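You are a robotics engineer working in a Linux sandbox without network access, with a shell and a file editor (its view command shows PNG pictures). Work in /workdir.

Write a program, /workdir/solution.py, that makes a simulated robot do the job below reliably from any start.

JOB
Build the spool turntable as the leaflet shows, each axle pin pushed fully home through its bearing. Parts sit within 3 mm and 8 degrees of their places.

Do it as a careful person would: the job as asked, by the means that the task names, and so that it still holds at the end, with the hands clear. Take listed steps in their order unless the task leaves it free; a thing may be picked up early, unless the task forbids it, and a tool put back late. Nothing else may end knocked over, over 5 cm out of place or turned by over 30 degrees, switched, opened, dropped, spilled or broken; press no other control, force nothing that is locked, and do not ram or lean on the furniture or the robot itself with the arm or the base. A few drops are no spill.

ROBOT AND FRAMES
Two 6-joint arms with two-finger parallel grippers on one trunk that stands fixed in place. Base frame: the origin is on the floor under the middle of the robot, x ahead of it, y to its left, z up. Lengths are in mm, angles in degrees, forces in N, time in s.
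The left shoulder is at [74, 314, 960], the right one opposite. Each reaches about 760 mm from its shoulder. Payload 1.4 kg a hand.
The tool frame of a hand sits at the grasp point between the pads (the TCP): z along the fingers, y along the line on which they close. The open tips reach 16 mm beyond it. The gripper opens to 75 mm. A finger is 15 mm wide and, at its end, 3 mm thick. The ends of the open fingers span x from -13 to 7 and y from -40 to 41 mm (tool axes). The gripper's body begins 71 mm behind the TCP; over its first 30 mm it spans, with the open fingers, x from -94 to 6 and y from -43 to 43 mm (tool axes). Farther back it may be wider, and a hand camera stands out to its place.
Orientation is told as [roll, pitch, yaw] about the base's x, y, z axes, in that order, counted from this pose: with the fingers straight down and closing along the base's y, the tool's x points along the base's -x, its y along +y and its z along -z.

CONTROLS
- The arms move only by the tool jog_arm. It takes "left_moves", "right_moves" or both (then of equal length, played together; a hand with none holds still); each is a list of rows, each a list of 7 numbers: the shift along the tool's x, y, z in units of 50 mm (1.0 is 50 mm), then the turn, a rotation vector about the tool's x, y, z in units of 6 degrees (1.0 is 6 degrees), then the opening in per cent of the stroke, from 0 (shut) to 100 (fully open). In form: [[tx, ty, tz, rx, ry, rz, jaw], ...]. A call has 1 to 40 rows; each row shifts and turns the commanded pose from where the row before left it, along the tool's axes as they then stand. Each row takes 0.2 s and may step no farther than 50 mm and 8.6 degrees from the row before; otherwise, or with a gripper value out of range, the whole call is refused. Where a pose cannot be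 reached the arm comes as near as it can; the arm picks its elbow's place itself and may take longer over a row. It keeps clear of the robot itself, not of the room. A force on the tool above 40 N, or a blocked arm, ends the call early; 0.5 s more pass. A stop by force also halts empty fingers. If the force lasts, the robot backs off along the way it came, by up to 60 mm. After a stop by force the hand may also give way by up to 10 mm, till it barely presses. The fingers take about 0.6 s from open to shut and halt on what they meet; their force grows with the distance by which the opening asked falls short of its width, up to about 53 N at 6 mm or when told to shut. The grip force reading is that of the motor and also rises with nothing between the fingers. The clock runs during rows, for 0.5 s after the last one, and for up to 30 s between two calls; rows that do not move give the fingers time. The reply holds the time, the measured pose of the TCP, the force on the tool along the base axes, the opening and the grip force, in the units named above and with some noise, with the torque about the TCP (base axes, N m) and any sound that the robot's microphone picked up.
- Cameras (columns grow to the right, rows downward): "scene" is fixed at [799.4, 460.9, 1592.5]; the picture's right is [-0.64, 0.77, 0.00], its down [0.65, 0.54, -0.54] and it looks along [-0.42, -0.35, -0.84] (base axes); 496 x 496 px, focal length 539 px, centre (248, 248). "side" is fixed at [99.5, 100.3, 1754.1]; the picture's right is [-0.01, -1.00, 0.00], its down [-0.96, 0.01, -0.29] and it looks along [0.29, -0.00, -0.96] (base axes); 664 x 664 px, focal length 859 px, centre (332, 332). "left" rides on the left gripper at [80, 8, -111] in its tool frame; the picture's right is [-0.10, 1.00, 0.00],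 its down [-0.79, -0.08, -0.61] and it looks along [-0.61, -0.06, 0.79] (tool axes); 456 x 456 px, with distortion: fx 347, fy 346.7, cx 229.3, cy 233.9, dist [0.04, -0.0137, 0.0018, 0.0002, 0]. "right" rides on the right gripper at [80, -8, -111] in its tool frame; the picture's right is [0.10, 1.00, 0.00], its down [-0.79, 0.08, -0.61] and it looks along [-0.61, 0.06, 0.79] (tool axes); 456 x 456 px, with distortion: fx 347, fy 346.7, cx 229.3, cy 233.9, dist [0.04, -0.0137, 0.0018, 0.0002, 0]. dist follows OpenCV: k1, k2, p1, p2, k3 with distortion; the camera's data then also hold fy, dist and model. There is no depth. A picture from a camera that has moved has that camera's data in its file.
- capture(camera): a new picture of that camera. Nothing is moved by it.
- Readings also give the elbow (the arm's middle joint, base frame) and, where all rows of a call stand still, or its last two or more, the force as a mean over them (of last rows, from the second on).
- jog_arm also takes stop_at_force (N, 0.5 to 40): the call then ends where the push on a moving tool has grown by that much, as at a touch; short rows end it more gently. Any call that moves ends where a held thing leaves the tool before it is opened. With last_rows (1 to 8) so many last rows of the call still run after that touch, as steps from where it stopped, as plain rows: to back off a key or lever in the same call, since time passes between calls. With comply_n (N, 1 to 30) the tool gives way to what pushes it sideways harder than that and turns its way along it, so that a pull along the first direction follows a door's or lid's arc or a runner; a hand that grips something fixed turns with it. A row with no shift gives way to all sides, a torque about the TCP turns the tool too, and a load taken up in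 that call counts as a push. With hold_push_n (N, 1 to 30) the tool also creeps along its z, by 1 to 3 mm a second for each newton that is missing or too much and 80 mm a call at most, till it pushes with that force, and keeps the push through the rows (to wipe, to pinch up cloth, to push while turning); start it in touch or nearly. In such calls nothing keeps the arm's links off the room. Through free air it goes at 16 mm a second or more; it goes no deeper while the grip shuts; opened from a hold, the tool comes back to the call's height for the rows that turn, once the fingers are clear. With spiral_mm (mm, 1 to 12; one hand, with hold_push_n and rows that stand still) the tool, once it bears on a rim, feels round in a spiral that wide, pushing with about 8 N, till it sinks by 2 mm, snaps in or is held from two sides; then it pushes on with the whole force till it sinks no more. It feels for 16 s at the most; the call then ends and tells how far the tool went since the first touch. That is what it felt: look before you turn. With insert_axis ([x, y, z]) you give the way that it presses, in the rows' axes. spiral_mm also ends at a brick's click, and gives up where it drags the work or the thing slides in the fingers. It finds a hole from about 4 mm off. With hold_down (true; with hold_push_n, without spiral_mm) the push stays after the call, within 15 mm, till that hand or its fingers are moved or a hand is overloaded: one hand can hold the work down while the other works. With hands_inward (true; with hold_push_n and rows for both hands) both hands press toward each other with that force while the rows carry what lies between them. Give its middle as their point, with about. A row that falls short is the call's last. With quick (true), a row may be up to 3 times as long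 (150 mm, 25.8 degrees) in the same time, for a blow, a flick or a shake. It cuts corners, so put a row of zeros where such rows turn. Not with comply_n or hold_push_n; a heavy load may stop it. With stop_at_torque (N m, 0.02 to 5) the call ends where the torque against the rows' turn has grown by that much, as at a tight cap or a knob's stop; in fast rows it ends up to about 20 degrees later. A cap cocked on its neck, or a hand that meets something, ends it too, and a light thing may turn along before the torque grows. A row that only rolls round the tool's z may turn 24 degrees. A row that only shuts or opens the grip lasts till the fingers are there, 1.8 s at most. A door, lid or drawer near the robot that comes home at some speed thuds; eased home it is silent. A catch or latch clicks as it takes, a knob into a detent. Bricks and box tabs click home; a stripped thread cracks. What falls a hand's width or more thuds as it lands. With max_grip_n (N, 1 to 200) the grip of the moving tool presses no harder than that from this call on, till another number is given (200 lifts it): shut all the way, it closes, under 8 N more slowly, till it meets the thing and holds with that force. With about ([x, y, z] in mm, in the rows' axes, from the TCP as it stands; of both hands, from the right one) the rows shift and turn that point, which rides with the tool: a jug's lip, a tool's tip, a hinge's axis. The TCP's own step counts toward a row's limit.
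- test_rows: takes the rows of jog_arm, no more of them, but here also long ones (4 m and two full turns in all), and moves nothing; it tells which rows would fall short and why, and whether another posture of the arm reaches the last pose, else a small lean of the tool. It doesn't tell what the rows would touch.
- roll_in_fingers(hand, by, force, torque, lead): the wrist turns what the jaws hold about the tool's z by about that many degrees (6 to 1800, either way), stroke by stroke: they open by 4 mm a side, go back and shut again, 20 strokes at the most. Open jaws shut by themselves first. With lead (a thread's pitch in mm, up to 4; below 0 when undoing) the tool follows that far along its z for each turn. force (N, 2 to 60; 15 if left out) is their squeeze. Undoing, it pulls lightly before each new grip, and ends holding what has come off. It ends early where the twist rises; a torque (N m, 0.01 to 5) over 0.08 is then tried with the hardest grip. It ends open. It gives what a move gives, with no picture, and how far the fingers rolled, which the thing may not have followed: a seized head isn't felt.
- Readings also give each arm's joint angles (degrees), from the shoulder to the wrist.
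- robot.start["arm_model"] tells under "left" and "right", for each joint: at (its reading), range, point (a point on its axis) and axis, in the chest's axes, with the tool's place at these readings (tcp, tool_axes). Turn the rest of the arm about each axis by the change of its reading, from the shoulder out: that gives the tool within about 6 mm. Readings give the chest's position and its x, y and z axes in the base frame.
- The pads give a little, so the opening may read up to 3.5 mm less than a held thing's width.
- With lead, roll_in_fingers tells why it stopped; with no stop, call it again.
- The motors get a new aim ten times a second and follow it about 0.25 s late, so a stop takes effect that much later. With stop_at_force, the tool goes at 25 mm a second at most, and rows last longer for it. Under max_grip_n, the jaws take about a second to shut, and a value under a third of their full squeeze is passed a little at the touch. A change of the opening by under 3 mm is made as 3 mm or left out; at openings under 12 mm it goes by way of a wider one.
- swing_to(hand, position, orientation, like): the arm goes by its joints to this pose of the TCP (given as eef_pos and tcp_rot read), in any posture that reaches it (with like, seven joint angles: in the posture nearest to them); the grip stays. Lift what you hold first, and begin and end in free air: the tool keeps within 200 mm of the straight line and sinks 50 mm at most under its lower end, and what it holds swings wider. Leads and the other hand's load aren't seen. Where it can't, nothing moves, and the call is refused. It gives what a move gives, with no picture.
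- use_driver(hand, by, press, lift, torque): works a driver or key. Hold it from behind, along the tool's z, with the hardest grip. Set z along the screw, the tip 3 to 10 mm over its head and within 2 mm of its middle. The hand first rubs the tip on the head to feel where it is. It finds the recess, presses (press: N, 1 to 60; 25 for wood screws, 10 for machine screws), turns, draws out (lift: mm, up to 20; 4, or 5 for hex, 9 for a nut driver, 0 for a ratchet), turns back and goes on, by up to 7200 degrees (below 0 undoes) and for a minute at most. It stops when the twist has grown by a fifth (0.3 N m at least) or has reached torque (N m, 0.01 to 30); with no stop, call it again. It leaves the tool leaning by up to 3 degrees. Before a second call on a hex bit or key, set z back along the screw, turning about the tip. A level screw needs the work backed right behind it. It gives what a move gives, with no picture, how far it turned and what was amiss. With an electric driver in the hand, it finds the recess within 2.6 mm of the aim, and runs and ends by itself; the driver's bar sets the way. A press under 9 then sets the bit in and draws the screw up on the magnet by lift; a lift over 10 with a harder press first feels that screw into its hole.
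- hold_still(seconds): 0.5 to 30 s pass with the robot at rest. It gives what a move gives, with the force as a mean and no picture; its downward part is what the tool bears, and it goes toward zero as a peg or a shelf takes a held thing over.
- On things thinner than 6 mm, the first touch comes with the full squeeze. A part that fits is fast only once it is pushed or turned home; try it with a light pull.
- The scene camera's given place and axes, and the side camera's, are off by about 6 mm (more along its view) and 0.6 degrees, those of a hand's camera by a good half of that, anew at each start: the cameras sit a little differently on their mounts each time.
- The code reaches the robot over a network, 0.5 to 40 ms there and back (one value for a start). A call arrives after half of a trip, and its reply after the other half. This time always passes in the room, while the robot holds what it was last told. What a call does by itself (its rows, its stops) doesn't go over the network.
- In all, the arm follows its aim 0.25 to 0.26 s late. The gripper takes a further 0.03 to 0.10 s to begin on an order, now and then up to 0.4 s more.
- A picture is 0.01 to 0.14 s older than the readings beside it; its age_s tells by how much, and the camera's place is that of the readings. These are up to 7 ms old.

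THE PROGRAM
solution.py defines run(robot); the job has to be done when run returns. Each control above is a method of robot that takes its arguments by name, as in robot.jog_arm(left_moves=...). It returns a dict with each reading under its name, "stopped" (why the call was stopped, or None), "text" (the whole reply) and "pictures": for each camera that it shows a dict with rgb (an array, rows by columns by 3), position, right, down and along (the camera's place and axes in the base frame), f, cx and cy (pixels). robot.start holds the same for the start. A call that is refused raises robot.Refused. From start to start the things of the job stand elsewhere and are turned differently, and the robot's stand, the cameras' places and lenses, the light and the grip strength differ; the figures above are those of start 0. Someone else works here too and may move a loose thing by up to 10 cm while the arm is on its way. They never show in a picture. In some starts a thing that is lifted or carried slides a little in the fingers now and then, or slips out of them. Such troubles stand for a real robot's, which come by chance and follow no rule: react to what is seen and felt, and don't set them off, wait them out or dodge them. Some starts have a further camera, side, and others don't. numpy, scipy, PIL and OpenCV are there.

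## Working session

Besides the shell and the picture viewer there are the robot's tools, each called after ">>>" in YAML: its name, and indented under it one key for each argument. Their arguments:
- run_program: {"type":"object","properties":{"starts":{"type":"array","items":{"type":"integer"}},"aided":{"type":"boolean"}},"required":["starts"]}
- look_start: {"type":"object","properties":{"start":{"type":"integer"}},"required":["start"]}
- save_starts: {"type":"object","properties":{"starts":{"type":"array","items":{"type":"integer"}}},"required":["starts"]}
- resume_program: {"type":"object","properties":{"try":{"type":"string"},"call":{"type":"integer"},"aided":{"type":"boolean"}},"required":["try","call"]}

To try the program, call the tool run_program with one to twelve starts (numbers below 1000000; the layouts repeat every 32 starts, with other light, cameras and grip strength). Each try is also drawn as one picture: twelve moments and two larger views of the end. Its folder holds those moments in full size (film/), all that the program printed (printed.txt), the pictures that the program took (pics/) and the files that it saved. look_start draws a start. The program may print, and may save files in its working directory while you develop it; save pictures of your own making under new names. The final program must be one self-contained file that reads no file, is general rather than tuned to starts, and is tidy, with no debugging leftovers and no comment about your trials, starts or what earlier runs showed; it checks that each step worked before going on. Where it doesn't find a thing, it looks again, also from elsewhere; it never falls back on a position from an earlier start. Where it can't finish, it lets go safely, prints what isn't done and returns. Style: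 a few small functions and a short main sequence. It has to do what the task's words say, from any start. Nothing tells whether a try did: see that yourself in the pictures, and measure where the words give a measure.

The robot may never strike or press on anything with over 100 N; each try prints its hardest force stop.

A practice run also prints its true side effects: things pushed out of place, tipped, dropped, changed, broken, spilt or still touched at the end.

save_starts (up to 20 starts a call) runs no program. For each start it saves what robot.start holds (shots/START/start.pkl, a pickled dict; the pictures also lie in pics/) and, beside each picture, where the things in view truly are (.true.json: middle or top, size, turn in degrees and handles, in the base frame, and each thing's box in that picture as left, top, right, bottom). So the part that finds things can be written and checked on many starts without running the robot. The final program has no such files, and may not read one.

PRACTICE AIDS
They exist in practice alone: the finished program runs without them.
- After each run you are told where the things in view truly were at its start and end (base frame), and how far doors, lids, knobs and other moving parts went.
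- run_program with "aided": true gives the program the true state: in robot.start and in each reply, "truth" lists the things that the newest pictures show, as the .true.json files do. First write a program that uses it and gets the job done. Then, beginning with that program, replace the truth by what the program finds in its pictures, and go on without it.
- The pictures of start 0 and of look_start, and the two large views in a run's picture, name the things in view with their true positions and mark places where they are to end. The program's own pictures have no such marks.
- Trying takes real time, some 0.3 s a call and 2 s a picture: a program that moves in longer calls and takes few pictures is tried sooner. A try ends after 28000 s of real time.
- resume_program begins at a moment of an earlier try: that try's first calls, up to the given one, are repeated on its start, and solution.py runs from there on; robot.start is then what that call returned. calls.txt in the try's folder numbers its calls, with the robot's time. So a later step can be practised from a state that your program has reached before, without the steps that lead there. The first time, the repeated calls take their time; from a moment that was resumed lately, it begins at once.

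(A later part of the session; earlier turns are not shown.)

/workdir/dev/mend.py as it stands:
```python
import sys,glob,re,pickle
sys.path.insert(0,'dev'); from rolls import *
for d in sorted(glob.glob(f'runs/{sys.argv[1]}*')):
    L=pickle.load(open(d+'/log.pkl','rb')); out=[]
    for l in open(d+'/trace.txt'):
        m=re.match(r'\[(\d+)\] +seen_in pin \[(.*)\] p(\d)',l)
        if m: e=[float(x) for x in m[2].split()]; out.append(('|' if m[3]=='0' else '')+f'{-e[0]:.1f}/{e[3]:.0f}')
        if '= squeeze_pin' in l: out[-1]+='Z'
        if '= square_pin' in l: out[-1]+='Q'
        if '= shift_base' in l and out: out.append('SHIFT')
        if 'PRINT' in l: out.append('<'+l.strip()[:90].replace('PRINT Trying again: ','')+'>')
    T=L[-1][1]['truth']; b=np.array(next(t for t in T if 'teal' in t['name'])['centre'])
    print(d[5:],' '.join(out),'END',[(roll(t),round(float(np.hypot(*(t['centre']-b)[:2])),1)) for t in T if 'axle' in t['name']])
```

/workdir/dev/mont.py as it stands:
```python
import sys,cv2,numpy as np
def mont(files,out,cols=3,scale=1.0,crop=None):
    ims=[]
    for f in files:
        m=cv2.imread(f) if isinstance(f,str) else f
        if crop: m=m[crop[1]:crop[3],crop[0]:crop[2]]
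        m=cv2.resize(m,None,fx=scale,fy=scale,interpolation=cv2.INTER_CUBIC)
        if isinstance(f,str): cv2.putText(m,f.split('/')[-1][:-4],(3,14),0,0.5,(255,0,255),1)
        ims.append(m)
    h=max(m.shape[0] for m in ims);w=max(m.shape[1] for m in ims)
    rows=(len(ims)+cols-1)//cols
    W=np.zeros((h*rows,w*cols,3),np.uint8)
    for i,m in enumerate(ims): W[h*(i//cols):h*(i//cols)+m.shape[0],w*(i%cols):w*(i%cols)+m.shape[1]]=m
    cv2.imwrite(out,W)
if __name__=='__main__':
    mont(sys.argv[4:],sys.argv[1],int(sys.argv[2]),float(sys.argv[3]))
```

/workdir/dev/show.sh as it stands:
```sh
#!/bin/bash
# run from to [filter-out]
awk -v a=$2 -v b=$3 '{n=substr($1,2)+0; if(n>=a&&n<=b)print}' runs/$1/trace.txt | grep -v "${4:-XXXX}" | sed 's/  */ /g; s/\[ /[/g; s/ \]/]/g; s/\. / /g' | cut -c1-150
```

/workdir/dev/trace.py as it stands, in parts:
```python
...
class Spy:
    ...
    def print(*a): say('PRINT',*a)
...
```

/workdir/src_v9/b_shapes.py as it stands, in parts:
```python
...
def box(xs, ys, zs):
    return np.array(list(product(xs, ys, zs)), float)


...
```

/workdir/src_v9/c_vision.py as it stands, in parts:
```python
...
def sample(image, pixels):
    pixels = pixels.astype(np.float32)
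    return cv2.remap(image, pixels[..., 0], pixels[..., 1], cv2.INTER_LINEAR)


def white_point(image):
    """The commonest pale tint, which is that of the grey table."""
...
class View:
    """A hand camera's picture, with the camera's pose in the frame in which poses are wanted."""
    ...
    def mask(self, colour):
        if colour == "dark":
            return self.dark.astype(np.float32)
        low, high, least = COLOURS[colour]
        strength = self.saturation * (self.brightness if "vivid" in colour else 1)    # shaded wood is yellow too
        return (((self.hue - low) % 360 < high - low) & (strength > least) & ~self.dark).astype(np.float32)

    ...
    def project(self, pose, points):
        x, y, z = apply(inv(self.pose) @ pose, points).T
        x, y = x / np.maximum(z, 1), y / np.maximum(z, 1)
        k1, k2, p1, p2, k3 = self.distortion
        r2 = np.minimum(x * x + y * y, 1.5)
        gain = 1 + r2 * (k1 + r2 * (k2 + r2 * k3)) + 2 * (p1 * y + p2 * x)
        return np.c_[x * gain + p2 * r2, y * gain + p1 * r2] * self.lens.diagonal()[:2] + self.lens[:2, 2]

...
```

>>> run_program:
  starts: [3795,3799,3781,3786,3790,3803,3806,3831]
  aided: true

```text
start 3795: the program ran to its end; ended at 1125 s after 523 calls; force stops 0; side effects: none; picture: runs/036_start3795/film.png
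truly, at the start (base frame, mm): teal turntable base middle [344.0, 65.0, 748.0], turned 122.0 degrees; skate bearing middle [532.0, 249.0, 750.0], turned -166.0 degrees; yellow axle pin middle [303.0, 315.0, 745.0], turned -93.0 degrees; skate bearing middle [517.0, 206.0, 750.0], turned -166.0 degrees; yellow axle pin middle [301.0, 269.0, 745.0], turned -93.0 degrees; skate bearing middle [501.0, 163.0, 750.0], turned -167.0 degrees; yellow axle pin middle [298.0, 223.0, 745.0], turned -93.0 degrees; skate bearing middle [486.0, 121.0, 751.0], turned -110.0 degrees; orange spool platter middle [370.0, -216.0, 746.0], turned 168.0 degrees; pin board middle [300.0, 269.0, 736.0], turned -93.0 degrees; bearing stand middle [509.0, 185.0, 741.0], turned -110.0 degrees; turntable leaflet middle [679.0, 285.0, 863.0], turned -90.0 degrees
truly, at the end (base frame, mm): teal turntable base middle [404.0, -15.0, 748.0], turned 49.0 degrees; skate bearing middle [370.0, 15.0, 746.0], turned -131.0 degrees; yellow axle pin middle [394.0, -67.0, 747.0], turned -12.0 degrees; skate bearing middle [396.0, -59.0, 746.0], turned -11.0 degrees; yellow axle pin middle [364.0, 20.0, 747.0], turned -132.0 degrees; skate bearing middle [447.0, 0.0, 747.0], turned -71.0 degrees; yellow axle pin middle [455.0, 3.0, 747.0], turned 111.0 degrees; skate bearing middle [404.0, -15.0, 761.0], turned -129.0 degrees; orange spool platter middle [404.0, -15.0, 774.0], turned -169.0 degrees; pin board middle [300.0, 269.0, 736.0], turned -93.0 degrees; bearing stand middle [509.0, 185.0, 741.0], turned -110.0 degrees; red scrap tray middle [460.0, 620.0, 741.0], turned -90.0 degrees; turntable leaflet middle [679.0, 285.0, 863.0], turned -90.0 degrees

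start 3799: the program ran to its end; ended at 664 s after 358 calls; force stops 0; side effects: none; picture: runs/036_start3799/film.png
truly, at the start (base frame, mm): teal turntable base middle [401.0, 114.0, 748.0], turned 158.0 degrees; skate bearing middle [438.0, 407.0, 750.0], turned -124.0 degrees; yellow axle pin middle [327.0, 367.0, 745.0], turned -109.0 degrees; skate bearing middle [455.0, 365.0, 750.0], turned -124.0 degrees; yellow axle pin middle [312.0, 324.0, 745.0], turned -109.0 degrees; skate bearing middle [472.0, 322.0, 750.0], turned -125.0 degrees; yellow axle pin middle [297.0, 280.0, 745.0], turned -109.0 degrees; skate bearing middle [489.0, 281.0, 751.0], turned -68.0 degrees; orange spool platter middle [392.0, -134.0, 746.0], turned -65.0 degrees; pin board middle [311.0, 324.0, 736.0], turned -109.0 degrees; bearing stand middle [463.0, 344.0, 741.0], turned -68.0 degrees; turntable leaflet middle [679.0, 335.0, 863.0], turned -90.0 degrees; red scrap tray middle [460.0, 670.0, 741.0], turned -90.0 degrees
truly, at the end (base frame, mm): teal turntable base middle [401.0, 114.0, 748.0], turned 158.0 degrees; skate bearing middle [438.0, 407.0, 750.0], turned -124.0 degrees; yellow axle pin middle [327.0, 367.0, 745.0], turned -109.0 degrees; skate bearing middle [455.0, 365.0, 750.0], turned -124.0 degrees; yellow axle pin middle [312.0, 324.0, 745.0], turned -109.0 degrees; skate bearing middle [472.0, 322.0, 750.0], turned -125.0 degrees; yellow axle pin middle [297.0, 280.0, 745.0], turned -109.0 degrees; skate bearing middle [489.0, 281.0, 751.0], turned -68.0 degrees; orange spool platter middle [392.0, -134.0, 746.0], turned -65.0 degrees; pin board middle [311.0, 324.0, 736.0], turned -109.0 degrees; bearing stand middle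 [463.0, 344.0, 741.0], turned -68.0 degrees; red scrap tray middle [460.0, 670.0, 741.0], turned -90.0 degrees; turntable leaflet middle [679.0, 335.0, 863.0], turned -90.0 degrees

start 3781: the program ran to its end; ended at 797 s after 373 calls; force stops 0; side effects: none; picture: runs/036_start3781/film.png
truly, at the start (base frame, mm): teal turntable base middle [492.0, -71.0, 748.0], turned 126.0 degrees; skate bearing middle [637.0, 228.0, 750.0], turned -147.0 degrees; yellow axle pin middle [458.0, 224.0, 745.0], turned -108.0 degrees; skate bearing middle [635.0, 183.0, 750.0], turned -148.0 degrees; yellow axle pin middle [444.0, 181.0, 745.0], turned -108.0 degrees; skate bearing middle [634.0, 137.0, 750.0], turned -148.0 degrees; yellow axle pin middle [429.0, 137.0, 745.0], turned -108.0 degrees; skate bearing middle [633.0, 93.0, 751.0], turned -92.0 degrees; orange spool platter middle [508.0, -286.0, 746.0], turned -157.0 degrees; pin board middle [443.0, 181.0, 736.0], turned -108.0 degrees; bearing stand middle [635.0, 161.0, 741.0], turned -92.0 degrees; turntable leaflet middle [779.0, 185.0, 863.0], turned -90.0 degrees
truly, at the end (base frame, mm): teal turntable base middle [451.0, 3.0, 748.0], turned 51.0 degrees; skate bearing middle [415.0, 32.0, 746.0], turned 51.0 degrees; yellow axle pin middle [443.0, -49.0, 747.0], turned -10.0 degrees; skate bearing middle [444.0, -43.0, 746.0], turned -9.0 degrees; yellow axle pin middle [410.0, 36.0, 747.0], turned -130.0 degrees; skate bearing middle [494.0, 20.0, 746.0], turned -69.0 degrees; yellow axle pin middle [500.0, 22.0, 747.0], turned 112.0 degrees; skate bearing middle [451.0, 3.0, 761.0], turned -109.0 degrees; orange spool platter middle [451.0, 2.0, 774.0], turned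 -123.0 degrees; pin board middle [443.0, 181.0, 736.0], turned -108.0 degrees; red scrap tray middle [560.0, 520.0, 741.0], turned -90.0 degrees

start 3786: the program ran to its end; ended at 978 s after 454 calls; force stops 0; side effects: none; picture: runs/036_start3786/film.png
truly, at the start (base frame, mm): teal turntable base middle [575.0, -143.0, 748.0], turned -94.0 degrees; skate bearing middle [589.0, 179.0, 750.0], turned -167.0 degrees; yellow axle pin middle [435.0, 160.0, 745.0], turned -113.0 degrees; skate bearing middle [573.0, 136.0, 750.0], turned -168.0 degrees; yellow axle pin middle [417.0, 118.0, 745.0], turned -113.0 degrees; skate bearing middle [556.0, 93.0, 750.0], turned -168.0 degrees; yellow axle pin middle [399.0, 75.0, 745.0], turned -113.0 degrees; skate bearing middle [541.0, 52.0, 751.0], turned -111.0 degrees; orange spool platter middle [502.0, -337.0, 746.0], turned -105.0 degrees; pin board middle [417.0, 118.0, 736.0], turned -113.0 degrees; bearing stand middle [565.0, 116.0, 741.0], turned -111.0 degrees
truly, at the end (base frame, mm): teal turntable base middle [445.0, -58.0, 748.0], turned 171.0 degrees; skate bearing middle [438.0, -103.0, 747.0], turned 170.0 degrees; yellow axle pin middle [436.0, -111.0, 747.0], turned -11.0 degrees; skate bearing middle [410.0, -29.0, 746.0], turned -129.0 degrees; yellow axle pin middle [404.0, -25.0, 746.0], turned -128.0 degrees; skate bearing middle [488.0, -42.0, 746.0], turned -72.0 degrees; yellow axle pin middle [495.0, -40.0, 746.0], turned 109.0 degrees; skate bearing middle [445.0, -59.0, 761.0], turned -130.0 degrees; orange spool platter middle [445.0, -59.0, 774.0], turned -68.0 degrees; pin board middle [417.0, 118.0, 736.0], turned -113.0 degrees; red scrap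 tray middle [560.0, 470.0, 741.0], turned -90.0 degrees; knurled collar middle [450.0, 650.0, 736.0], turned -90.0 degrees; blue silicone sock middle [520.0, 600.0, 744.0], turned -90.0 degrees

start 3790: the program ran to its end; ended at 789 s after 355 calls; force stops 0; side effects: none; picture: runs/036_start3790/film.png
truly, at the start (base frame, mm): teal turntable base middle [386.0, -46.0, 748.0], turned -107.0 degrees; skate bearing middle [508.0, 99.0, 750.0], turned -131.0 degrees; yellow axle pin middle [341.0, 192.0, 745.0], turned -77.0 degrees; skate bearing middle [520.0, 54.0, 750.0], turned -131.0 degrees; yellow axle pin middle [351.0, 147.0, 745.0], turned -77.0 degrees; skate bearing middle [532.0, 10.0, 750.0], turned -132.0 degrees; yellow axle pin middle [361.0, 102.0, 745.0], turned -77.0 degrees; skate bearing middle [544.0, -32.0, 751.0], turned -75.0 degrees; orange spool platter middle [487.0, -339.0, 746.0], turned -44.0 degrees; pin board middle [351.0, 147.0, 736.0], turned -77.0 degrees; bearing stand middle [526.0, 33.0, 741.0], turned -75.0 degrees
truly, at the end (base frame, mm): teal turntable base middle [413.0, -27.0, 748.0], turned 46.0 degrees; skate bearing middle [457.0, -14.0, 746.0], turned 106.0 degrees; yellow axle pin middle [464.0, -12.0, 747.0], turned 106.0 degrees; skate bearing middle [380.0, 5.0, 746.0], turned 45.0 degrees; yellow axle pin middle [375.0, 10.0, 747.0], turned -134.0 degrees; skate bearing middle [403.0, -71.0, 746.0], turned 166.0 degrees; yellow axle pin middle [400.0, -78.0, 747.0], turned -17.0 degrees; orange spool platter middle [413.0, -27.0, 774.0], turned -1.0 degrees; pin board middle [351.0, 147.0, 736.0], turned -77.0 degrees; red scrap tray middle [510.0, 470.0, 741.0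], turned -90.0 degrees

start 3803: the program ran to its end; ended at 1012 s after 459 calls; force stops 0; side effects: none; picture: runs/036_start3803/film.png
truly, at the start (base frame, mm): teal turntable base middle [447.0, -74.0, 748.0], turned -106.0 degrees; skate bearing middle [590.0, 264.0, 750.0], turned -150.0 degrees; yellow axle pin middle [453.0, 210.0, 745.0], turned -76.0 degrees; skate bearing middle [586.0, 218.0, 750.0], turned -151.0 degrees; yellow axle pin middle [464.0, 165.0, 745.0], turned -76.0 degrees; skate bearing middle [582.0, 172.0, 750.0], turned -152.0 degrees; yellow axle pin middle [475.0, 121.0, 745.0], turned -76.0 degrees; skate bearing middle [578.0, 129.0, 751.0], turned -95.0 degrees; orange spool platter middle [541.0, -279.0, 746.0], turned 70.0 degrees; knurled collar middle [450.0, 700.0, 736.0], turned -90.0 degrees; red scrap tray middle [560.0, 520.0, 741.0], turned -90.0 degrees; pin board middle [464.0, 165.0, 736.0], turned -76.0 degrees
truly, at the end (base frame, mm): teal turntable base middle [450.0, -15.0, 748.0], turned 171.0 degrees; skate bearing middle [414.0, 14.0, 746.0], turned -129.0 degrees; yellow axle pin middle [442.0, -67.0, 747.0], turned -9.0 degrees; skate bearing middle [443.0, -60.0, 746.0], turned -7.0 degrees; yellow axle pin middle [409.0, 19.0, 747.0], turned -131.0 degrees; skate bearing middle [492.0, 2.0, 746.0], turned 111.0 degrees; yellow axle pin middle [499.0, 5.0, 747.0], turned 110.0 degrees; skate bearing middle [450.0, -15.0, 761.0], turned -116.0 degrees; orange spool platter middle [449.0, -15.0, 774.0], turned 103.0 degrees; pin board middle [464.0, 165.0, 736.0], turned -76.0 degrees; red scrap tray middle [560.0, 520.0, 741.0], turned -90.0 degrees; bearing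 stand middle [583.0, 196.0, 741.0], turned -95.0 degrees

start 3806: the program ran to its end; ended at 1028 s after 469 calls; force stops 0; side effects: none; picture: runs/036_start3806/film.png
truly, at the start (base frame, mm): teal turntable base middle [497.0, 52.0, 748.0], turned 167.0 degrees; skate bearing middle [494.0, 354.0, 750.0], turned -129.0 degrees; yellow axle pin middle [364.0, 241.0, 745.0], turned -101.0 degrees; skate bearing middle [508.0, 310.0, 750.0], turned -129.0 degrees; yellow axle pin middle [355.0, 195.0, 745.0], turned -101.0 degrees; skate bearing middle [522.0, 266.0, 750.0], turned -130.0 degrees; yellow axle pin middle [347.0, 150.0, 745.0], turned -101.0 degrees; skate bearing middle [535.0, 224.0, 751.0], turned -73.0 degrees; orange spool platter middle [515.0, -203.0, 746.0], turned 105.0 degrees; pin board middle [355.0, 196.0, 736.0], turned -101.0 degrees; bearing stand middle [515.0, 289.0, 741.0], turned -73.0 degrees; turntable leaflet middle [729.0, 285.0, 863.0], turned -90.0 degrees
truly, at the end (base frame, mm): teal turntable base middle [436.0, 38.0, 748.0], turned -65.0 degrees; skate bearing middle [399.0, 65.0, 746.0], turned 55.0 degrees; yellow axle pin middle [485.0, 60.0, 747.0], turned 112.0 degrees; skate bearing middle [478.0, 57.0, 747.0], turned 115.0 degrees; yellow axle pin middle [393.0, 69.0, 747.0], turned -123.0 degrees; skate bearing middle [432.0, -7.0, 746.0], turned -5.0 degrees; yellow axle pin middle [432.0, -15.0, 747.0], turned -5.0 degrees; skate bearing middle [436.0, 38.0, 761.0], turned -100.0 degrees; orange spool platter middle [436.0, 38.0, 774.0], turned 139.0 degrees; pin board middle [355.0, 196.0, 736.0], turned -101.0 degrees; bearing stand middle [513.0, 291.0, 741.0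], turned -73.0 degrees; red scrap tray middle [510.0, 620.0, 741.0], turned -90.0 degrees

start 3831: the program ran to its end; ended at 1126 s after 547 calls; force stops 0; side effects: none; picture: runs/036_start3831/film.png
truly, at the start (base frame, mm): teal turntable base middle [401.0, 114.0, 748.0], turned 158.0 degrees; skate bearing middle [438.0, 407.0, 750.0], turned -124.0 degrees; yellow axle pin middle [327.0, 367.0, 745.0], turned -109.0 degrees; skate bearing middle [455.0, 365.0, 750.0], turned -124.0 degrees; yellow axle pin middle [312.0, 324.0, 745.0], turned -109.0 degrees; skate bearing middle [472.0, 322.0, 750.0], turned -125.0 degrees; yellow axle pin middle [297.0, 280.0, 745.0], turned -109.0 degrees; skate bearing middle [489.0, 281.0, 751.0], turned -68.0 degrees; orange spool platter middle [392.0, -134.0, 746.0], turned -65.0 degrees; pin board middle [311.0, 324.0, 736.0], turned -109.0 degrees; bearing stand middle [463.0, 344.0, 741.0], turned -68.0 degrees
truly, at the end (base frame, mm): teal turntable base middle [421.0, 89.0, 748.0], turned 58.0 degrees; skate bearing middle [382.0, 113.0, 746.0], turned 58.0 degrees; yellow axle pin middle [419.0, 36.0, 747.0], turned -2.0 degrees; skate bearing middle [419.0, 43.0, 746.0], turned 177.0 degrees; yellow axle pin middle [376.0, 117.0, 747.0], turned -122.0 degrees; skate bearing middle [461.0, 110.0, 746.0], turned 118.0 degrees; yellow axle pin middle [468.0, 114.0, 747.0], turned 118.0 degrees; skate bearing middle [421.0, 89.0, 761.0], turned -95.0 degrees; orange spool platter middle [421.0, 89.0, 774.0], turned -44.0 degrees; pin board middle [311.0, 324.0, 736.0], turned -109.0 degrees; bearing stand middle [463.0, 344.0, 741.0], turned -68.0 degrees; red scrap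 tray middle [460.0, 670.0, 741.0], turned -90.0 degrees; turntable leaflet middle [679.0, 335.0, 863.0], turned -90.0 degrees
```

```bash
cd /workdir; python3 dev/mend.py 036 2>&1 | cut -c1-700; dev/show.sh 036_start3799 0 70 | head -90
```

```text
036_start3781 |2.5/7Z 2.2/4Z 2.6/-8Z |0.8/-26Q 0.4/-0 -0.0/-6Q |0.7/2 0.6/-1 0.4/-3 END [(8, 52.6), (8, 52.6), (3, 52.6)]
036_start3786 |2.1/-1Z 3.6/-18Z 1.6/-12Z |1.3/-8Z 0.0/-12Q 0.5/-11Q |0.6/-5 0.7/0 0.8/5 END [(10, 53.8), (15, 52.6), (15, 53.1)]
036_start3790 |2.2/13Z 1.5/-0Z 2.3/6Z |1.0/12Z 0.6/0 0.4/5Q |0.4/12Q 0.7/-2 0.8/2 |0.4/-1 0.7/-2 0.8/1 END [(8, 53.2), (0, 53.0), (2, 52.6)]
036_start3795 |1.3/-10Z 0.6/-0 1.0/-8Z |1.1/-10Z 1.4/-7Z 1.0/-16Z |1.5/-11Z 0.6/-12Q 0.3/-15Q |0.8/-10Q 0.7/-5 0.7/-3 |1.0/-8Q 0.7/-5 0.6/-4 |1.0/4 0.7/-5 0.3/-5 END [(3, 53.0), (8, 53.2), (1, 54.1)]
036_start3799 <[30] the bearing stand is not to be seen.> <[55] the bearing stand is not to be seen.> <[80] the bearing stand is not to be seen.> <[105] the bearing stand is not to be seen.> <[130] the bearing stand is not to be seen.> <[155] the bearing stand is not to be seen.> <[180] the bearing stand is not to be seen.> <[205] the bearing stand is not to be seen.> <[230] the bearing stand is not to be seen.> <[255] the bearing stand is not to be seen.> <[280] the bearing stand is not to be seen.> <[305] the bearing stand is not to be seen.> <[330] the bearing stand is not to be seen.> <[355] the bearing stand is not to be seen.> <[355] PRINT Not done: the upright bearings, the axle pins,
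036_start3803 <[176] the pin did not go in.> SHIFT SHIFT |0.8/-24Z 2.3/6Z 0.4/-14Q |1.0/16Z 0.6/2 1.5/-7Z |0.8/16Q 0.9/1 0.3/-8Q |0.9/1 1.0/-2 0.7/2 END [(8, 52.6), (8, 53.3), (8, 52.9)]
036_start3806 |2.8/-0Z 2.5/-7Z 4.3/24Z |0.6/-12Q 0.6/-16Q 1.3/15Z |0.9/3 1.3/-0Z 1.2/16Z |0.9/4 0.1/11Q 1.0/15Q |0.8/4 0.8/-6 1.4/1 END [(0, 53.7), (8, 53.0), (8, 53.2)]
036_start3831 |1.0/-1Z 2.0/28Z 0.7/22Z |0.8/-19Q 0.7/16Q 0.1/17Q |0.8/-2 0.7/1 0.3/4 <[435] stopped in row 7 (right hand): the held thing left the tool; the> END [(8, 53.0), (8, 53.0), (8, 53.2)]
[0] CHECKPOINT
[0] == fit_wheels 0
[3] discover platter [383.3 -141.4 722.4 -0.7 1.9 -0.7]
[3] discover base None
[5] discover base [402.3 105.3 727.4 -0.5 0 9.1]
[8] discover base [420.8 114.8 738.3 -0.2 -3.7 10.3]
[8] discover bearing stand None
[8] discover pin board None
[10] discover bearing stand None
[10] discover pin board None
[12] discover bearing stand None
[12] discover pin board None
[14] discover bearing stand None
[14] discover pin board None
[16] discover bearing stand None
[16] discover pin board None
[18] discover bearing stand None
[18] discover pin board None
[20] discover bearing stand None
[20] discover pin board None
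[22] discover bearing stand None
[22] discover pin board None
[24] discover bearing stand None
[24] discover pin board None
[26] discover bearing stand None
[26] discover pin board None
[28] discover bearing stand None
[28] discover pin board None
[30] discover bearing stand None
[30] discover pin board None
[30] PRINT Trying again: the bearing stand is not to be seen.
[33] discover bearing stand None
[33] discover pin board None
[35] discover bearing stand None
[35] discover pin board None
[37] discover bearing stand None
[37] discover pin board None
[39] discover bearing stand None
[39] discover pin board None
[41] discover bearing stand None
[41] discover pin board None
[43] discover bearing stand None
[43] discover pin board None
[45] discover bearing stand None
[45] discover pin board None
[47] discover bearing stand None
[47] discover pin board None
[49] discover bearing stand None
[49] discover pin board None
[51] discover bearing stand None
[51] discover pin board None
[53] discover bearing stand None
[53] discover pin board None
[55] discover bearing stand None
[55] discover pin board None
[55] PRINT Trying again: the bearing stand is not to be seen.
[58] discover bearing stand None
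[58] discover pin board None
[60] discover bearing stand None
[60] discover pin board None
[62] discover bearing stand None
[62] discover pin board None
[64] discover bearing stand None
[64] discover pin board None
[66] discover bearing stand None
[66] discover pin board None
[68] discover bearing stand None
[68] discover pin board None
[70] discover bearing stand None
[70] discover pin board None
```

```bash
cd /workdir; cat dev/dv.py; cat dev/t1.py | head -40; ls runs/036_start3799 runs/036_start3799/pics | head -30; ls shots | wc -l
```

```text
# offline helpers
import sys,glob,pickle,json,time
sys.path.insert(0,'dev')
for f in sorted(glob.glob('src/[a-f]_*.py')): exec(open(f).read())
from mont import mont
np.set_printoptions(suppress=True,linewidth=200,precision=2)
def toolpose(rep,h): return frame(Rotation.from_euler('xyz',rep[h+'_tcp_rot'],degrees=True).as_matrix(),rep[h+'_eef_pos'])@pitched(180)
def campose(p): return frame(Rotation.from_matrix(np.c_[p['right'],p['down'],p['along']]).as_matrix(),p['position'])
def pics(run):
    out=[]
    for e in pickle.load(open(run+'/log.pkl','rb')):
        if 'left_eef_pos' in e[1]: last=e[1]
        if e[0]=='cap':
            for c,p in e[1]['pictures'].items(): out.append((c,p,e[1].get('truth'),last))
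    return out
def overlay(view,items,scale=2,crop=None,outline=False,gamma=0.75,text=None,rgb=None):
    m=(255*((view.image if rgb is None else rgb)[...,::-1].clip(0,255)/255.)**gamma).astype(np.uint8); x0=y0=0
    if crop is not None: x0,y0,x1,y1=[int(max(0,c)) for c in crop]; m=m[y0:y1,x0:x1]
    m=cv2.resize(m,None,fx=scale,fy=scale,interpolation=cv2.INTER_CUBIC)
    for shape,T in items:
        i=shape.visible(apply(inv(T),view.pose[:3,3]),outline)
        if not len(i): continue
        px=view.project(T,shape.points[i]); fr=sample(view.free,px[None])[0]
        for u,f in zip((px-[x0,y0]+.5)*scale-.5,fr):
            if abs(u).max()<5000 and f>.99: cv2.circle(m,(int(u[0]*16),int(u[1]*16)),8,(255,0,255),-1,cv2.LINE_AA,4)
    if text: cv2.putText(m,text,(3,m.shape[0]-6),0,.5,(0,255,0),1)
    return m
def thing(tr,n): return [t for t in tr if t['name']==n]
NAMES={'base':'teal turntable base','bearing stand':'bearing stand','pin board':'pin board','platter':'orange spool platter'}
exec(open('dev/dv.py').read())
DBG=[]; R={}
def data():
    for run in sorted(glob.glob('runs/011*'))+['runs/012_start0']:
        for a in pics(run)[:5 if '011' in run else 2]: yield a
    for i in range(32):
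        s=pickle.load(open(f'shots/{i}/start.pkl','rb')); yield 'left',s['pictures']['left'],json.load(open(f'shots/{i}/pics/000_left.true.json'))['things'],s
for c,p,tr,last in data():
        T=toolpose(last,c); v=View(p,campose(p)); v.hide(finger_shape(75),T); v.free[365:]=0; s=''
        d=v.pose[:3,:3]@[0,-.3,1]; table=at(*(v.pose[:3,3]+d*(TABLE-v.pose[2,3])/d[2]))
        for S in (STAND,BOARD):
            P=discover(v,S,table); t=thing(tr,NAMES[S.name])
            if P is None or DBG[-1][0]<.65 or DBG[-1][1]<.45: continue
            ok=t and norm(P[:2,3]-t[0]['centre'][:2])<40; ang=t and abs(wrap(direction(P[:3,0])-t[0]['yaw']))
            o=sorted(DBG[-1][2],key=lambda f:-f[0]-sum(f[1])/3)
            R.setdefault((S.name,bool(ok)),[]).append(f"{DBG[-1][0]:.2f}/{DBG[-1][1]:.2f} {max(o[0][1]):.2f} {np.mean(o[0][1]):.2f} d{o[0][0]-o[1][0]+(sum(o[0][1])-sum(o[1][1]))/3:.2f}"+('!ANG' if ok and ang>6 else '')+('' if ok else f'@{P[0,3]:.0f}'))
for k in sorted(R): print(k,' | '.join(sorted(R[k])))
runs/036_start3799:
calls.txt
film
film.png
fits.pkl
log.pkl
ov
pics
printed.txt
solution.py
state_0.pkl
trace.txt

runs/036_start3799/pics:
000_left.json
000_left.png
000_right.json
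000_right.png
000_scene.json
000_scene.png
000_side.json
000_side.png
004_right.json
004_right.png
006_right.json
006_right.png
010_left.json
010_left.png
013_left.json
013_left.png
32
```

```bash
cd /workdir; cat > dev/w1.py <<'E'
import sys,pickle,glob
exec(''.join(open(f).read() for f in sorted(glob.glob('src/[a-g]_*.py'))))
d=sys.argv[1]; L=pickle.load(open(d+'/log.pkl','rb'))
rows=[]
for n in map(int,sys.argv[2:]):
    p=L[n][1]['pictures']; p=p.get('left') or p.get('right')
    v=View(p,np.eye(4)); sm=cv2.GaussianBlur(v.image,(0,0),.8)
    print(n,white_point(sm))
    hue=cv2.applyColorMap((np.clip((v.hue+60)%360,0,180)/180*255).astype(np.uint8),cv2.COLORMAP_JET)
    g=lambda m:cv2.cvtColor((m*255).clip(0,255).astype(np.uint8),cv2.COLOR_GRAY2BGR)
    rows.append(np.hstack([p['rgb'][...,::-1],g(v.mask('wood')),g(v.saturation*3),hue]))
cv2.imwrite('/tmp/w.png',np.vstack(rows))
E
python3 dev/w1.py runs/036_start3799 8 12
```

```text
8 [0.98870254 1.0111874  0.99998754]
12 [0.99013   1.0114768 0.9985164]
```

View /tmp/w.png

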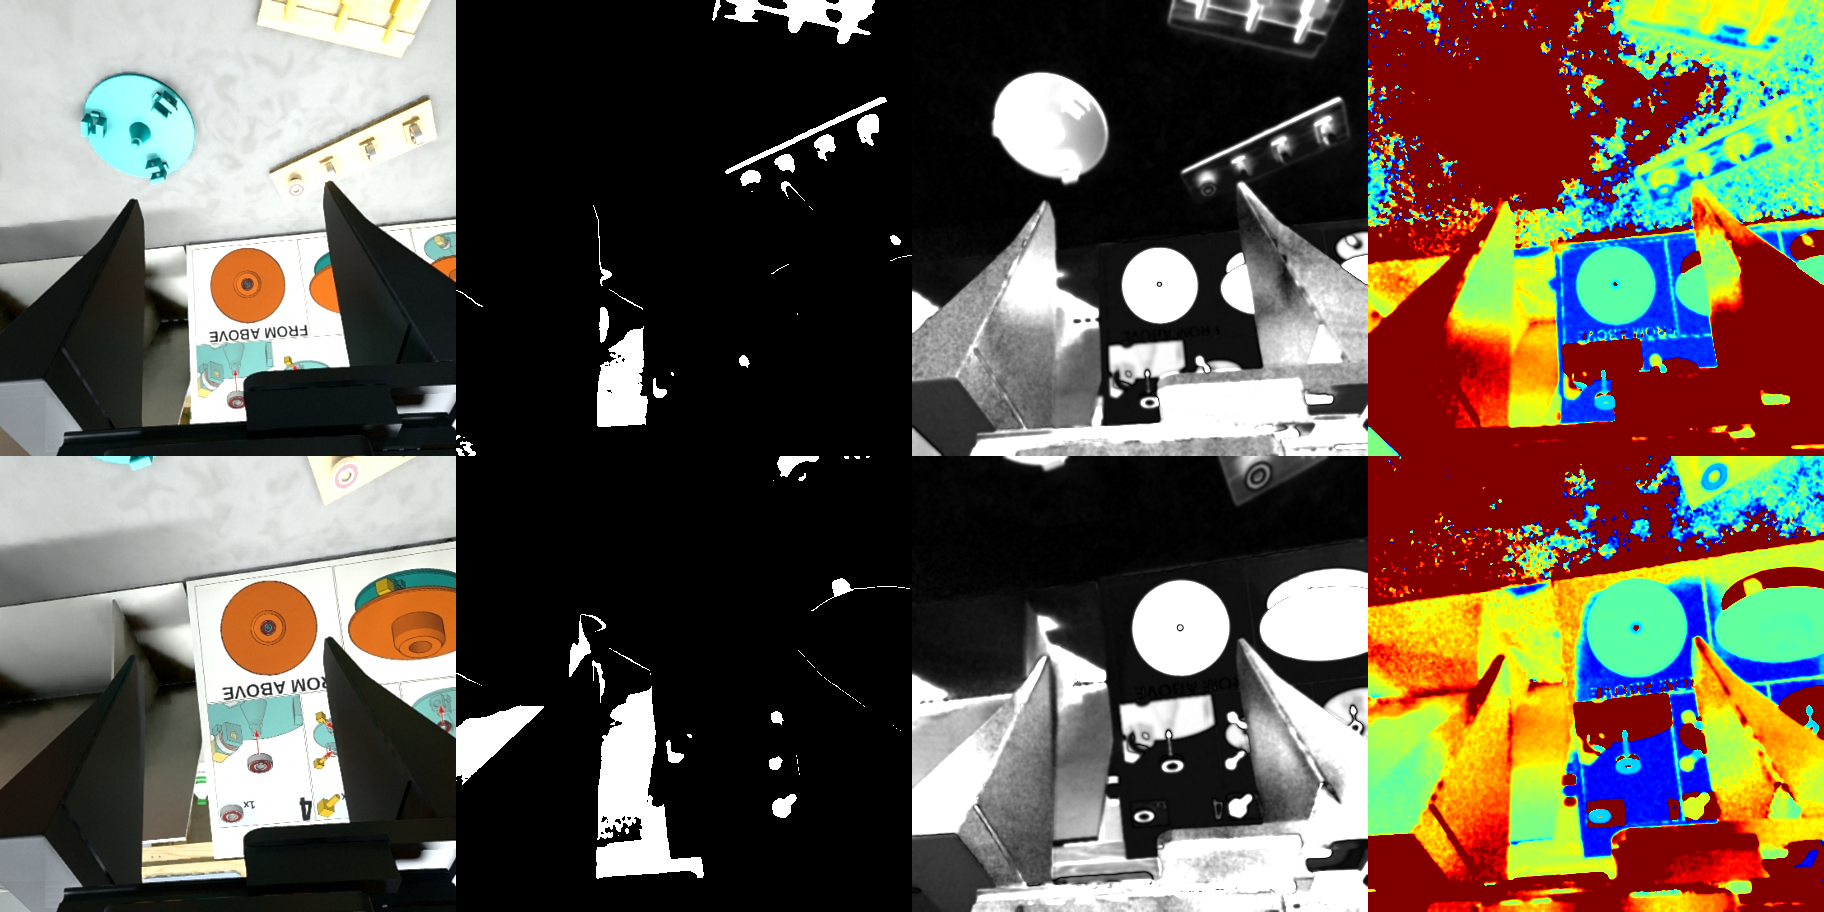

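```bash
cd /workdir; cat > dev/w2.py <<'E'
# colours of wood and table in the first left picture that shows a holder, per logged start
exec(open('dev/dv.py').read())
from multiprocessing import Pool
import os
def one(d):
    try:
        L=pickle.load(open(d+'/log.pkl','rb')); F=pickle.load(open(d+'/fits.pkl','rb'))
    except Exception as e: return None
    for n,vp,tool,w,items in F:
        for name,T,q in items:
            if name=='bearing stand' and q>.5 and n<len(L) and 'left' in L[n][1].get('pictures',{}):
                p=L[n][1]['pictures']['left']; v=View(p,vp)
                pts=box((-45,0,46),(-18,-12,12,18),(8,)); px=v.project(T,pts)
                if px.min()<3 or px[:,0].max()>450 or px[:,1].max()>300: continue
                tb=v.project(T,box((-60,0,60),(-45,45),(0,)))
                wood=np.median(sample(v.image,px[None])[0],0); tab=np.median(sample(v.image,tb[None])[0],0)
                return d[5:],wood.round(),tab.round(),float(np.median(sample(v.saturation,px[None]))),float(np.median(sample(v.hue,px[None]))),white_point(v.image)
if __name__=='__main__':
    seen={}
    for d in sorted(glob.glob('runs/0[1-3]*_start*')): seen[d.split('start')[1]]=d if os.path.exists(d+'/fits.pkl') else seen.get(d.split('start')[1])
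    R=[r for r in Pool(6).map(one,[d for d in seen.values() if d]) if r]
    R.sort(key=lambda r:r[3]); print(len(R))
    for r in R[:16]+R[len(R)//2:len(R)//2+2]+R[-4:]: print(r[0],r[1],r[2],f'sat {r[3]:.3f} hue {r[4]:.0f}',r[5])
    W=np.array([r[5] for r in R]); print(W.min(0),W.max(0)); print(np.percentile([r[2].mean() for r in R],[0,5,25,50,75,95,100]))
E
nproc; timeout 550 python3 dev/w2.py
python3 - <<'E'
import pickle
L=pickle.load(open('/workdir/runs/036_start3799/log.pkl','rb'))
im=L[8][1]['pictures']['left']['rgb']
for x,y in ((345,150),(390,135),(425,110),(310,170),(320,30),(370,40),(390,10),(250,100),(350,100),(215,260)): print((x,y),im[y-1:y+2,x-1:x+2].reshape(-1,3).mean(0).round())
E
```

```text
2
52
035_start3758 [162. 184. 198.] [147. 167. 183.] sat 0.036 hue 43 [0.89 1.01 1.11]
027_start3547 [215. 200. 177.] [162. 152. 152.] sat 0.118 hue 55 [1.04 0.98 0.98]
033_start3686 [209. 211. 201.] [179. 191. 194.] sat 0.141 hue 37 [0.95 1.02 1.03]
036_start3786 [254. 254. 215.] [178. 178. 178.] sat 0.150 hue 62 [1. 1. 1.]
033_start3668 [255. 240. 206.] [205. 200. 199.] sat 0.167 hue 47 [1.02 0.99 0.99]
026_start3301 [254. 254. 230.] [179. 191. 195.] sat 0.169 hue 37 [0.95 1.02 1.04]
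035_start3750 [189. 191. 189.] [149. 160. 177.] sat 0.173 hue 38 [0.92 0.99 1.09]
027_start3535 [254. 253. 225.] [193. 196. 207.] sat 0.176 hue 52 [0.97 0.99 1.04]
028_start3558 [213. 215. 212.] [176. 193. 208.] sat 0.186 hue 37 [0.92 1.   1.08]
032_start3642 [254. 254. 226.] [185. 197. 203.] sat 0.192 hue 42 [0.95 1.01 1.04]
036_start3790 [254. 250. 226.] [191. 200. 213.] sat 0.201 hue 44 [0.95 0.99 1.06]
026_start3447 [254. 247. 198.] [160. 160. 157.] sat 0.204 hue 53 [1.01 1.01 0.98]
032_start3653 [227. 207. 174.] [156. 152. 148.] sat 0.205 hue 37 [1.02 1.   0.98]
035_start3767 [226. 205. 178.] [154. 150. 153.] sat 0.211 hue 40 [1.01 0.99 1.  ]
036_start3831 [255. 250. 223.] [184. 196. 206.] sat 0.218 hue 40 [0.94 1.   1.06]
028_start3560 [250. 241. 216.] [186. 195. 204.] sat 0.219 hue 36 [0.95 1.   1.05]
027_start3524 [250. 230. 197.] [162. 162. 166.] sat 0.234 hue 38 [0.99 0.99 1.02]
032_start3629 [254. 232. 185.] [160. 159. 151.] sat 0.236 hue 38 [1.02 1.02 0.97]
027_start3530 [231. 211. 172.] [141. 143. 144.] sat 0.274 hue 38 [0.98 1.   1.01]
036_start3781 [254. 250. 211.] [145. 156. 164.] sat 0.278 hue 38 [0.93 1.01 1.06]
032_start3658 [216. 204. 167.] [134. 141. 145.] sat 0.286 hue 38 [0.95 1.01 1.04]
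033_start3681 [222. 207. 170.] [210. 204. 193.] sat 0.289 hue 43 [0.97 0.99 1.04]
[0.89 0.98 0.97] [1.04 1.02 1.11]
[124.67 135.35 155.25 163.67 184.   199.87 202.33]
(345, 150) [254. 255. 251.]
(390, 135) [254. 254. 246.]
(425, 110) [255. 255. 247.]
(310, 170) [255. 255. 249.]
(320, 30) [255. 255. 252.]
(370, 40) [255. 254. 251.]
(390, 10) [226. 191.  82.]
(250, 100) [233. 239. 237.]
(350, 100) [242. 248. 246.]
(215, 260) [254. 255. 254.]
```

```bash
cd /workdir; cat > /tmp/a.py <<'E'
import pickle,cv2,numpy as np
L=pickle.load(open('/workdir/runs/036_start3799/log.pkl','rb'))
ims=[L[0][1]['pictures']['left']['rgb']]+[L[n][1]['pictures']['left']['rgb'] for n in (10,14,16,18)]+[L[3][1]['pictures']['right']['rgb']]
for im in ims: print(im.mean().round(),np.median(im),np.percentile(im,[75,95]))
cv2.imwrite('/tmp/w.png',np.vstack([np.hstack(ims[:3]),np.hstack(ims[3:])])[...,::-1])
E
python3 /tmp/a.py
```

```text
149.0 194.0 [220. 255.]
137.0 149.0 [233. 255.]
134.0 159.0 [213. 254.]
155.0 205.0 [239. 255.]
102.0 95.0 [166. 245.]
122.0 140.0 [193. 225.]
```

View /tmp/w.png

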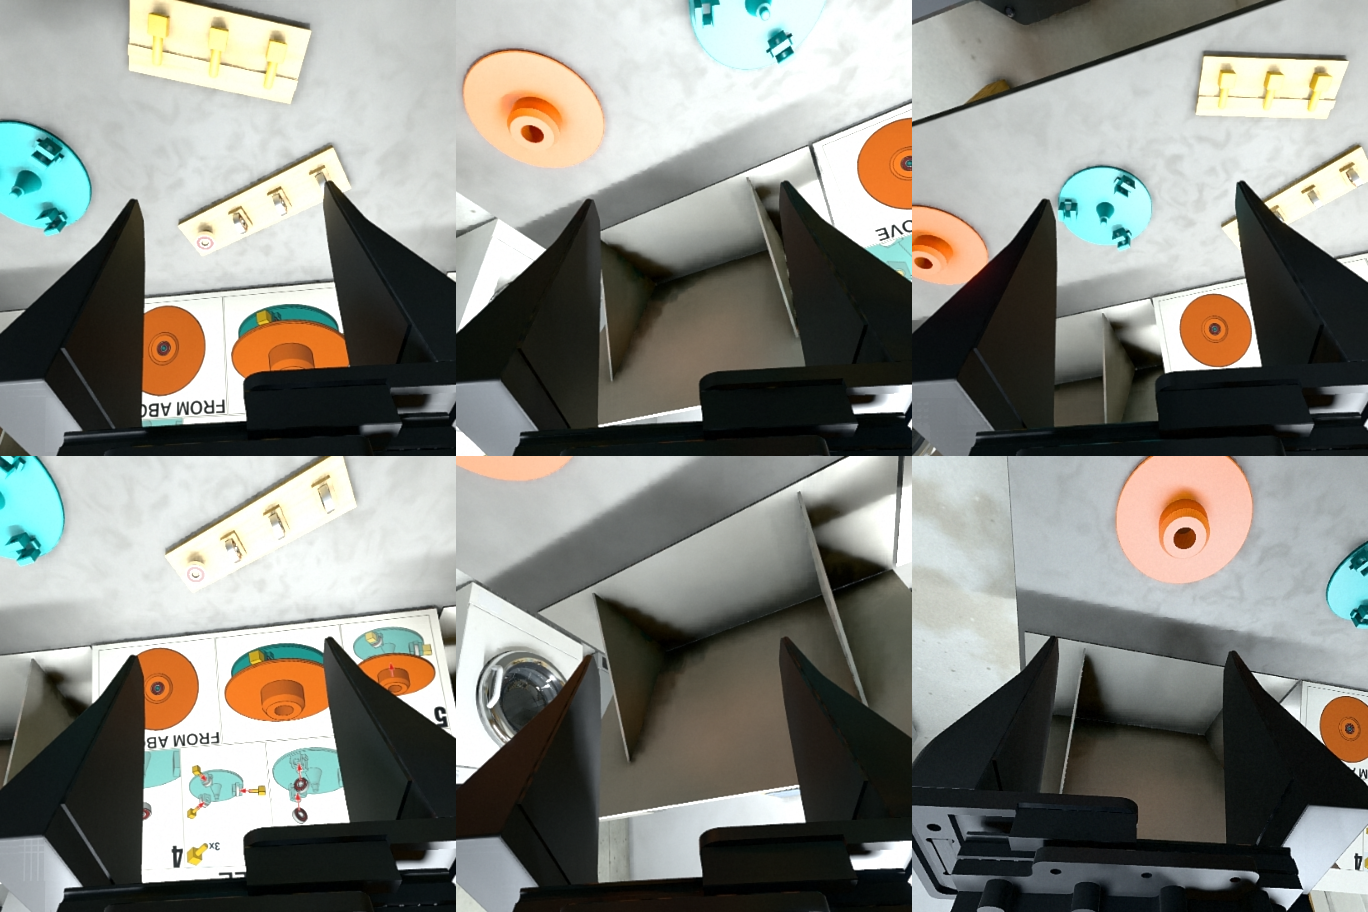

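```bash
cd /workdir; cat > /tmp/a.py <<'E'
import pickle,cv2,numpy as np
L=pickle.load(open('/workdir/runs/036_start3799/log.pkl','rb'))
for n,pts in ((0,((190,30),(245,50),(260,210),(300,190),(222,228),(250,140),(160,25),(218,38))),(14,((335,90),(385,90),(380,200),(420,180),(340,150),(314,80))),(16,((215,100),(255,75),(300,50),(250,140)))):
    im=L[n][1]['pictures']['left']['rgb']
    print(n,[tuple(int(c) for c in im[y-1:y+2,x-1:x+2].reshape(-1,3).mean(0).round()) for x,y in pts])
im=L[8][1]['pictures']['left']['rgb'][:230,230:]
im2=L[0][1]['pictures']['left']['rgb'][:260,110:370][:230,:226]
a=np.hstack([im,im2]); s=((a.astype(float)-200).clip(0,55)*255/55).astype(np.uint8)
cv2.imwrite('/tmp/w.png',cv2.resize(np.vstack([a,s])[...,::-1],None,fx=2.4,fy=2.4,interpolation=cv2.INTER_CUBIC))
E
python3 /tmp/a.py; du -sh shots runs; df -h /workdir | tail -1
```

```text
0 [(255, 255, 219), (255, 255, 211), (255, 255, 240), (254, 255, 241), (255, 255, 236), (231, 235, 235), (255, 254, 142), (255, 255, 179)]
14 [(255, 255, 232), (255, 255, 229), (255, 254, 242), (255, 255, 237), (236, 241, 239), (255, 255, 209)]
16 [(255, 255, 249), (254, 255, 244), (255, 255, 250), (246, 251, 248)]
151M	shots
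12G	runs
/dev/vda        252G   14G   68G  17% /
```

View /tmp/w.png

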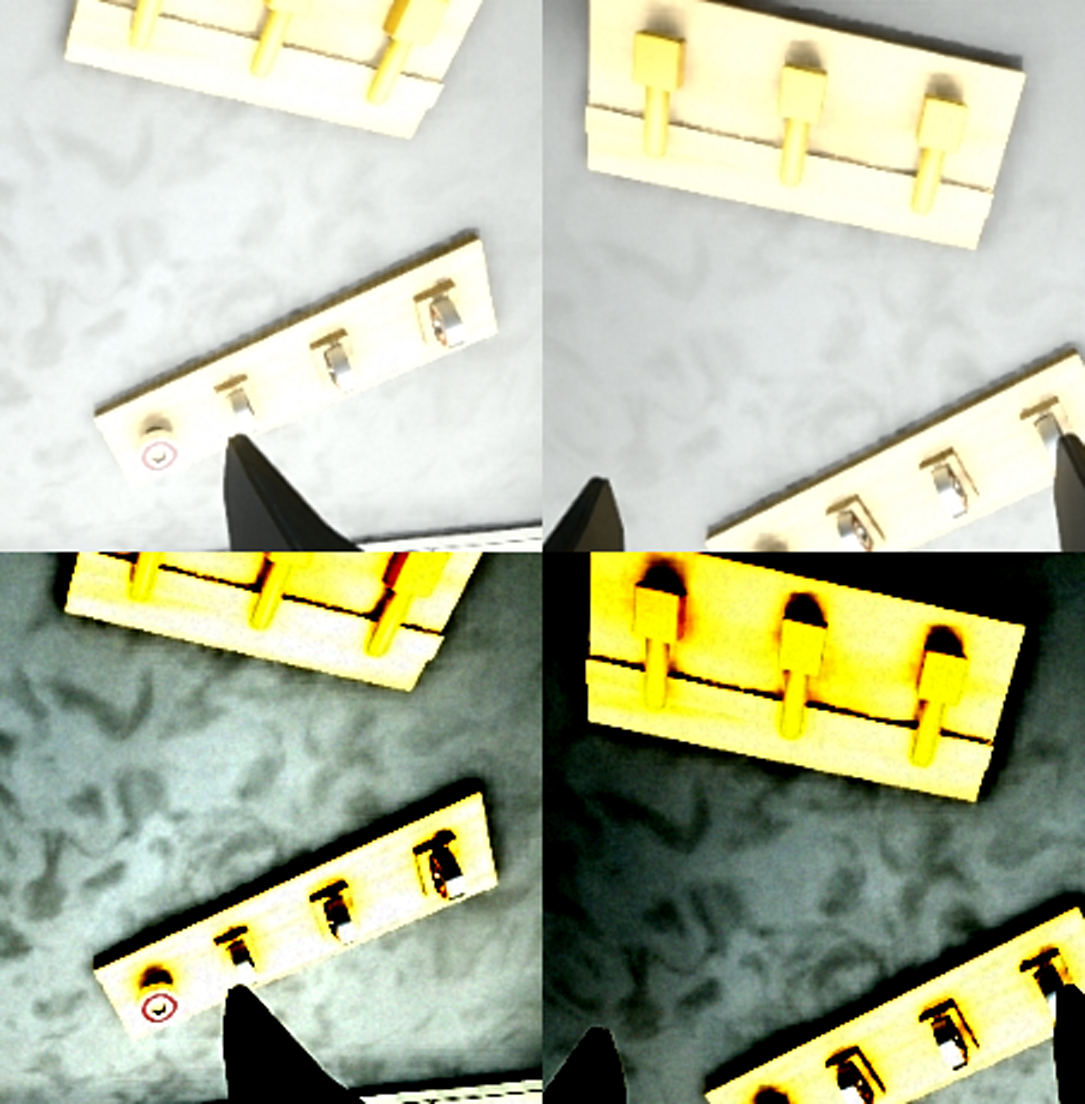

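>>> save_starts:
  starts: [5000,5001,5002,5003,5004,5005,5006,5007,5008,5009,5010,5011,5012,5013,5014,5015,5016,5017,5018,5019]

```text
shots/5000: start.pkl, pics/000_scene.true.json, pics/000_right.true.json, pics/000_left.true.json, pics/000_side.true.json
shots/5001: start.pkl, pics/000_scene.true.json, pics/000_right.true.json, pics/000_left.true.json, pics/000_side.true.json
shots/5002: start.pkl, pics/000_scene.true.json, pics/000_right.true.json, pics/000_left.true.json, pics/000_side.true.json
shots/5003: start.pkl, pics/000_scene.true.json, pics/000_right.true.json, pics/000_left.true.json, pics/000_side.true.json
shots/5004: start.pkl, pics/000_scene.true.json, pics/000_right.true.json, pics/000_left.true.json, pics/000_side.true.json
shots/5005: start.pkl, pics/000_scene.true.json, pics/000_right.true.json, pics/000_left.true.json, pics/000_side.true.json
shots/5006: start.pkl, pics/000_scene.true.json, pics/000_right.true.json, pics/000_left.true.json, pics/000_side.true.json
shots/5007: start.pkl, pics/000_scene.true.json, pics/000_right.true.json, pics/000_left.true.json, pics/000_side.true.json
shots/5008: start.pkl, pics/000_scene.true.json, pics/000_right.true.json, pics/000_left.true.json, pics/000_side.true.json
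shots/5009: start.pkl, pics/000_scene.true.json, pics/000_right.true.json, pics/000_left.true.json, pics/000_side.true.json
shots/5010: start.pkl, pics/000_scene.true.json, pics/000_right.true.json, pics/000_left.true.json, pics/000_side.true.json
shots/5011: start.pkl, pics/000_scene.true.json, pics/000_right.true.json, pics/000_left.true.json, pics/000_side.true.json
shots/5012: start.pkl, pics/000_scene.true.json, pics/000_right.true.json, pics/000_left.true.json, pics/000_side.true.json
shots/5013: start.pkl, pics/000_scene.true.json, pics/000_right.true.json, pics/000_left.true.json, pics/000_side.true.json
shots/5014: start.pkl, pics/000_scene.true.json, pics/000_right.true.json, pics/000_left.true.json, pics/000_side.true.json
shots/5015: start.pkl, pics/000_scene.true.json, pics/000_right.true.json, pics/000_left.true.json, pics/000_side.true.json
shots/5016: start.pkl, pics/000_scene.true.json, pics/000_right.true.json, pics/000_left.true.json, pics/000_side.true.json
shots/5017: start.pkl, pics/000_scene.true.json, pics/000_right.true.json, pics/000_left.true.json, pics/000_side.true.json
shots/5018: start.pkl, pics/000_scene.true.json, pics/000_right.true.json, pics/000_left.true.json, pics/000_side.true.json
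shots/5019: start.pkl, pics/000_scene.true.json, pics/000_right.true.json, pics/000_left.true.json, pics/000_side.true.json
```

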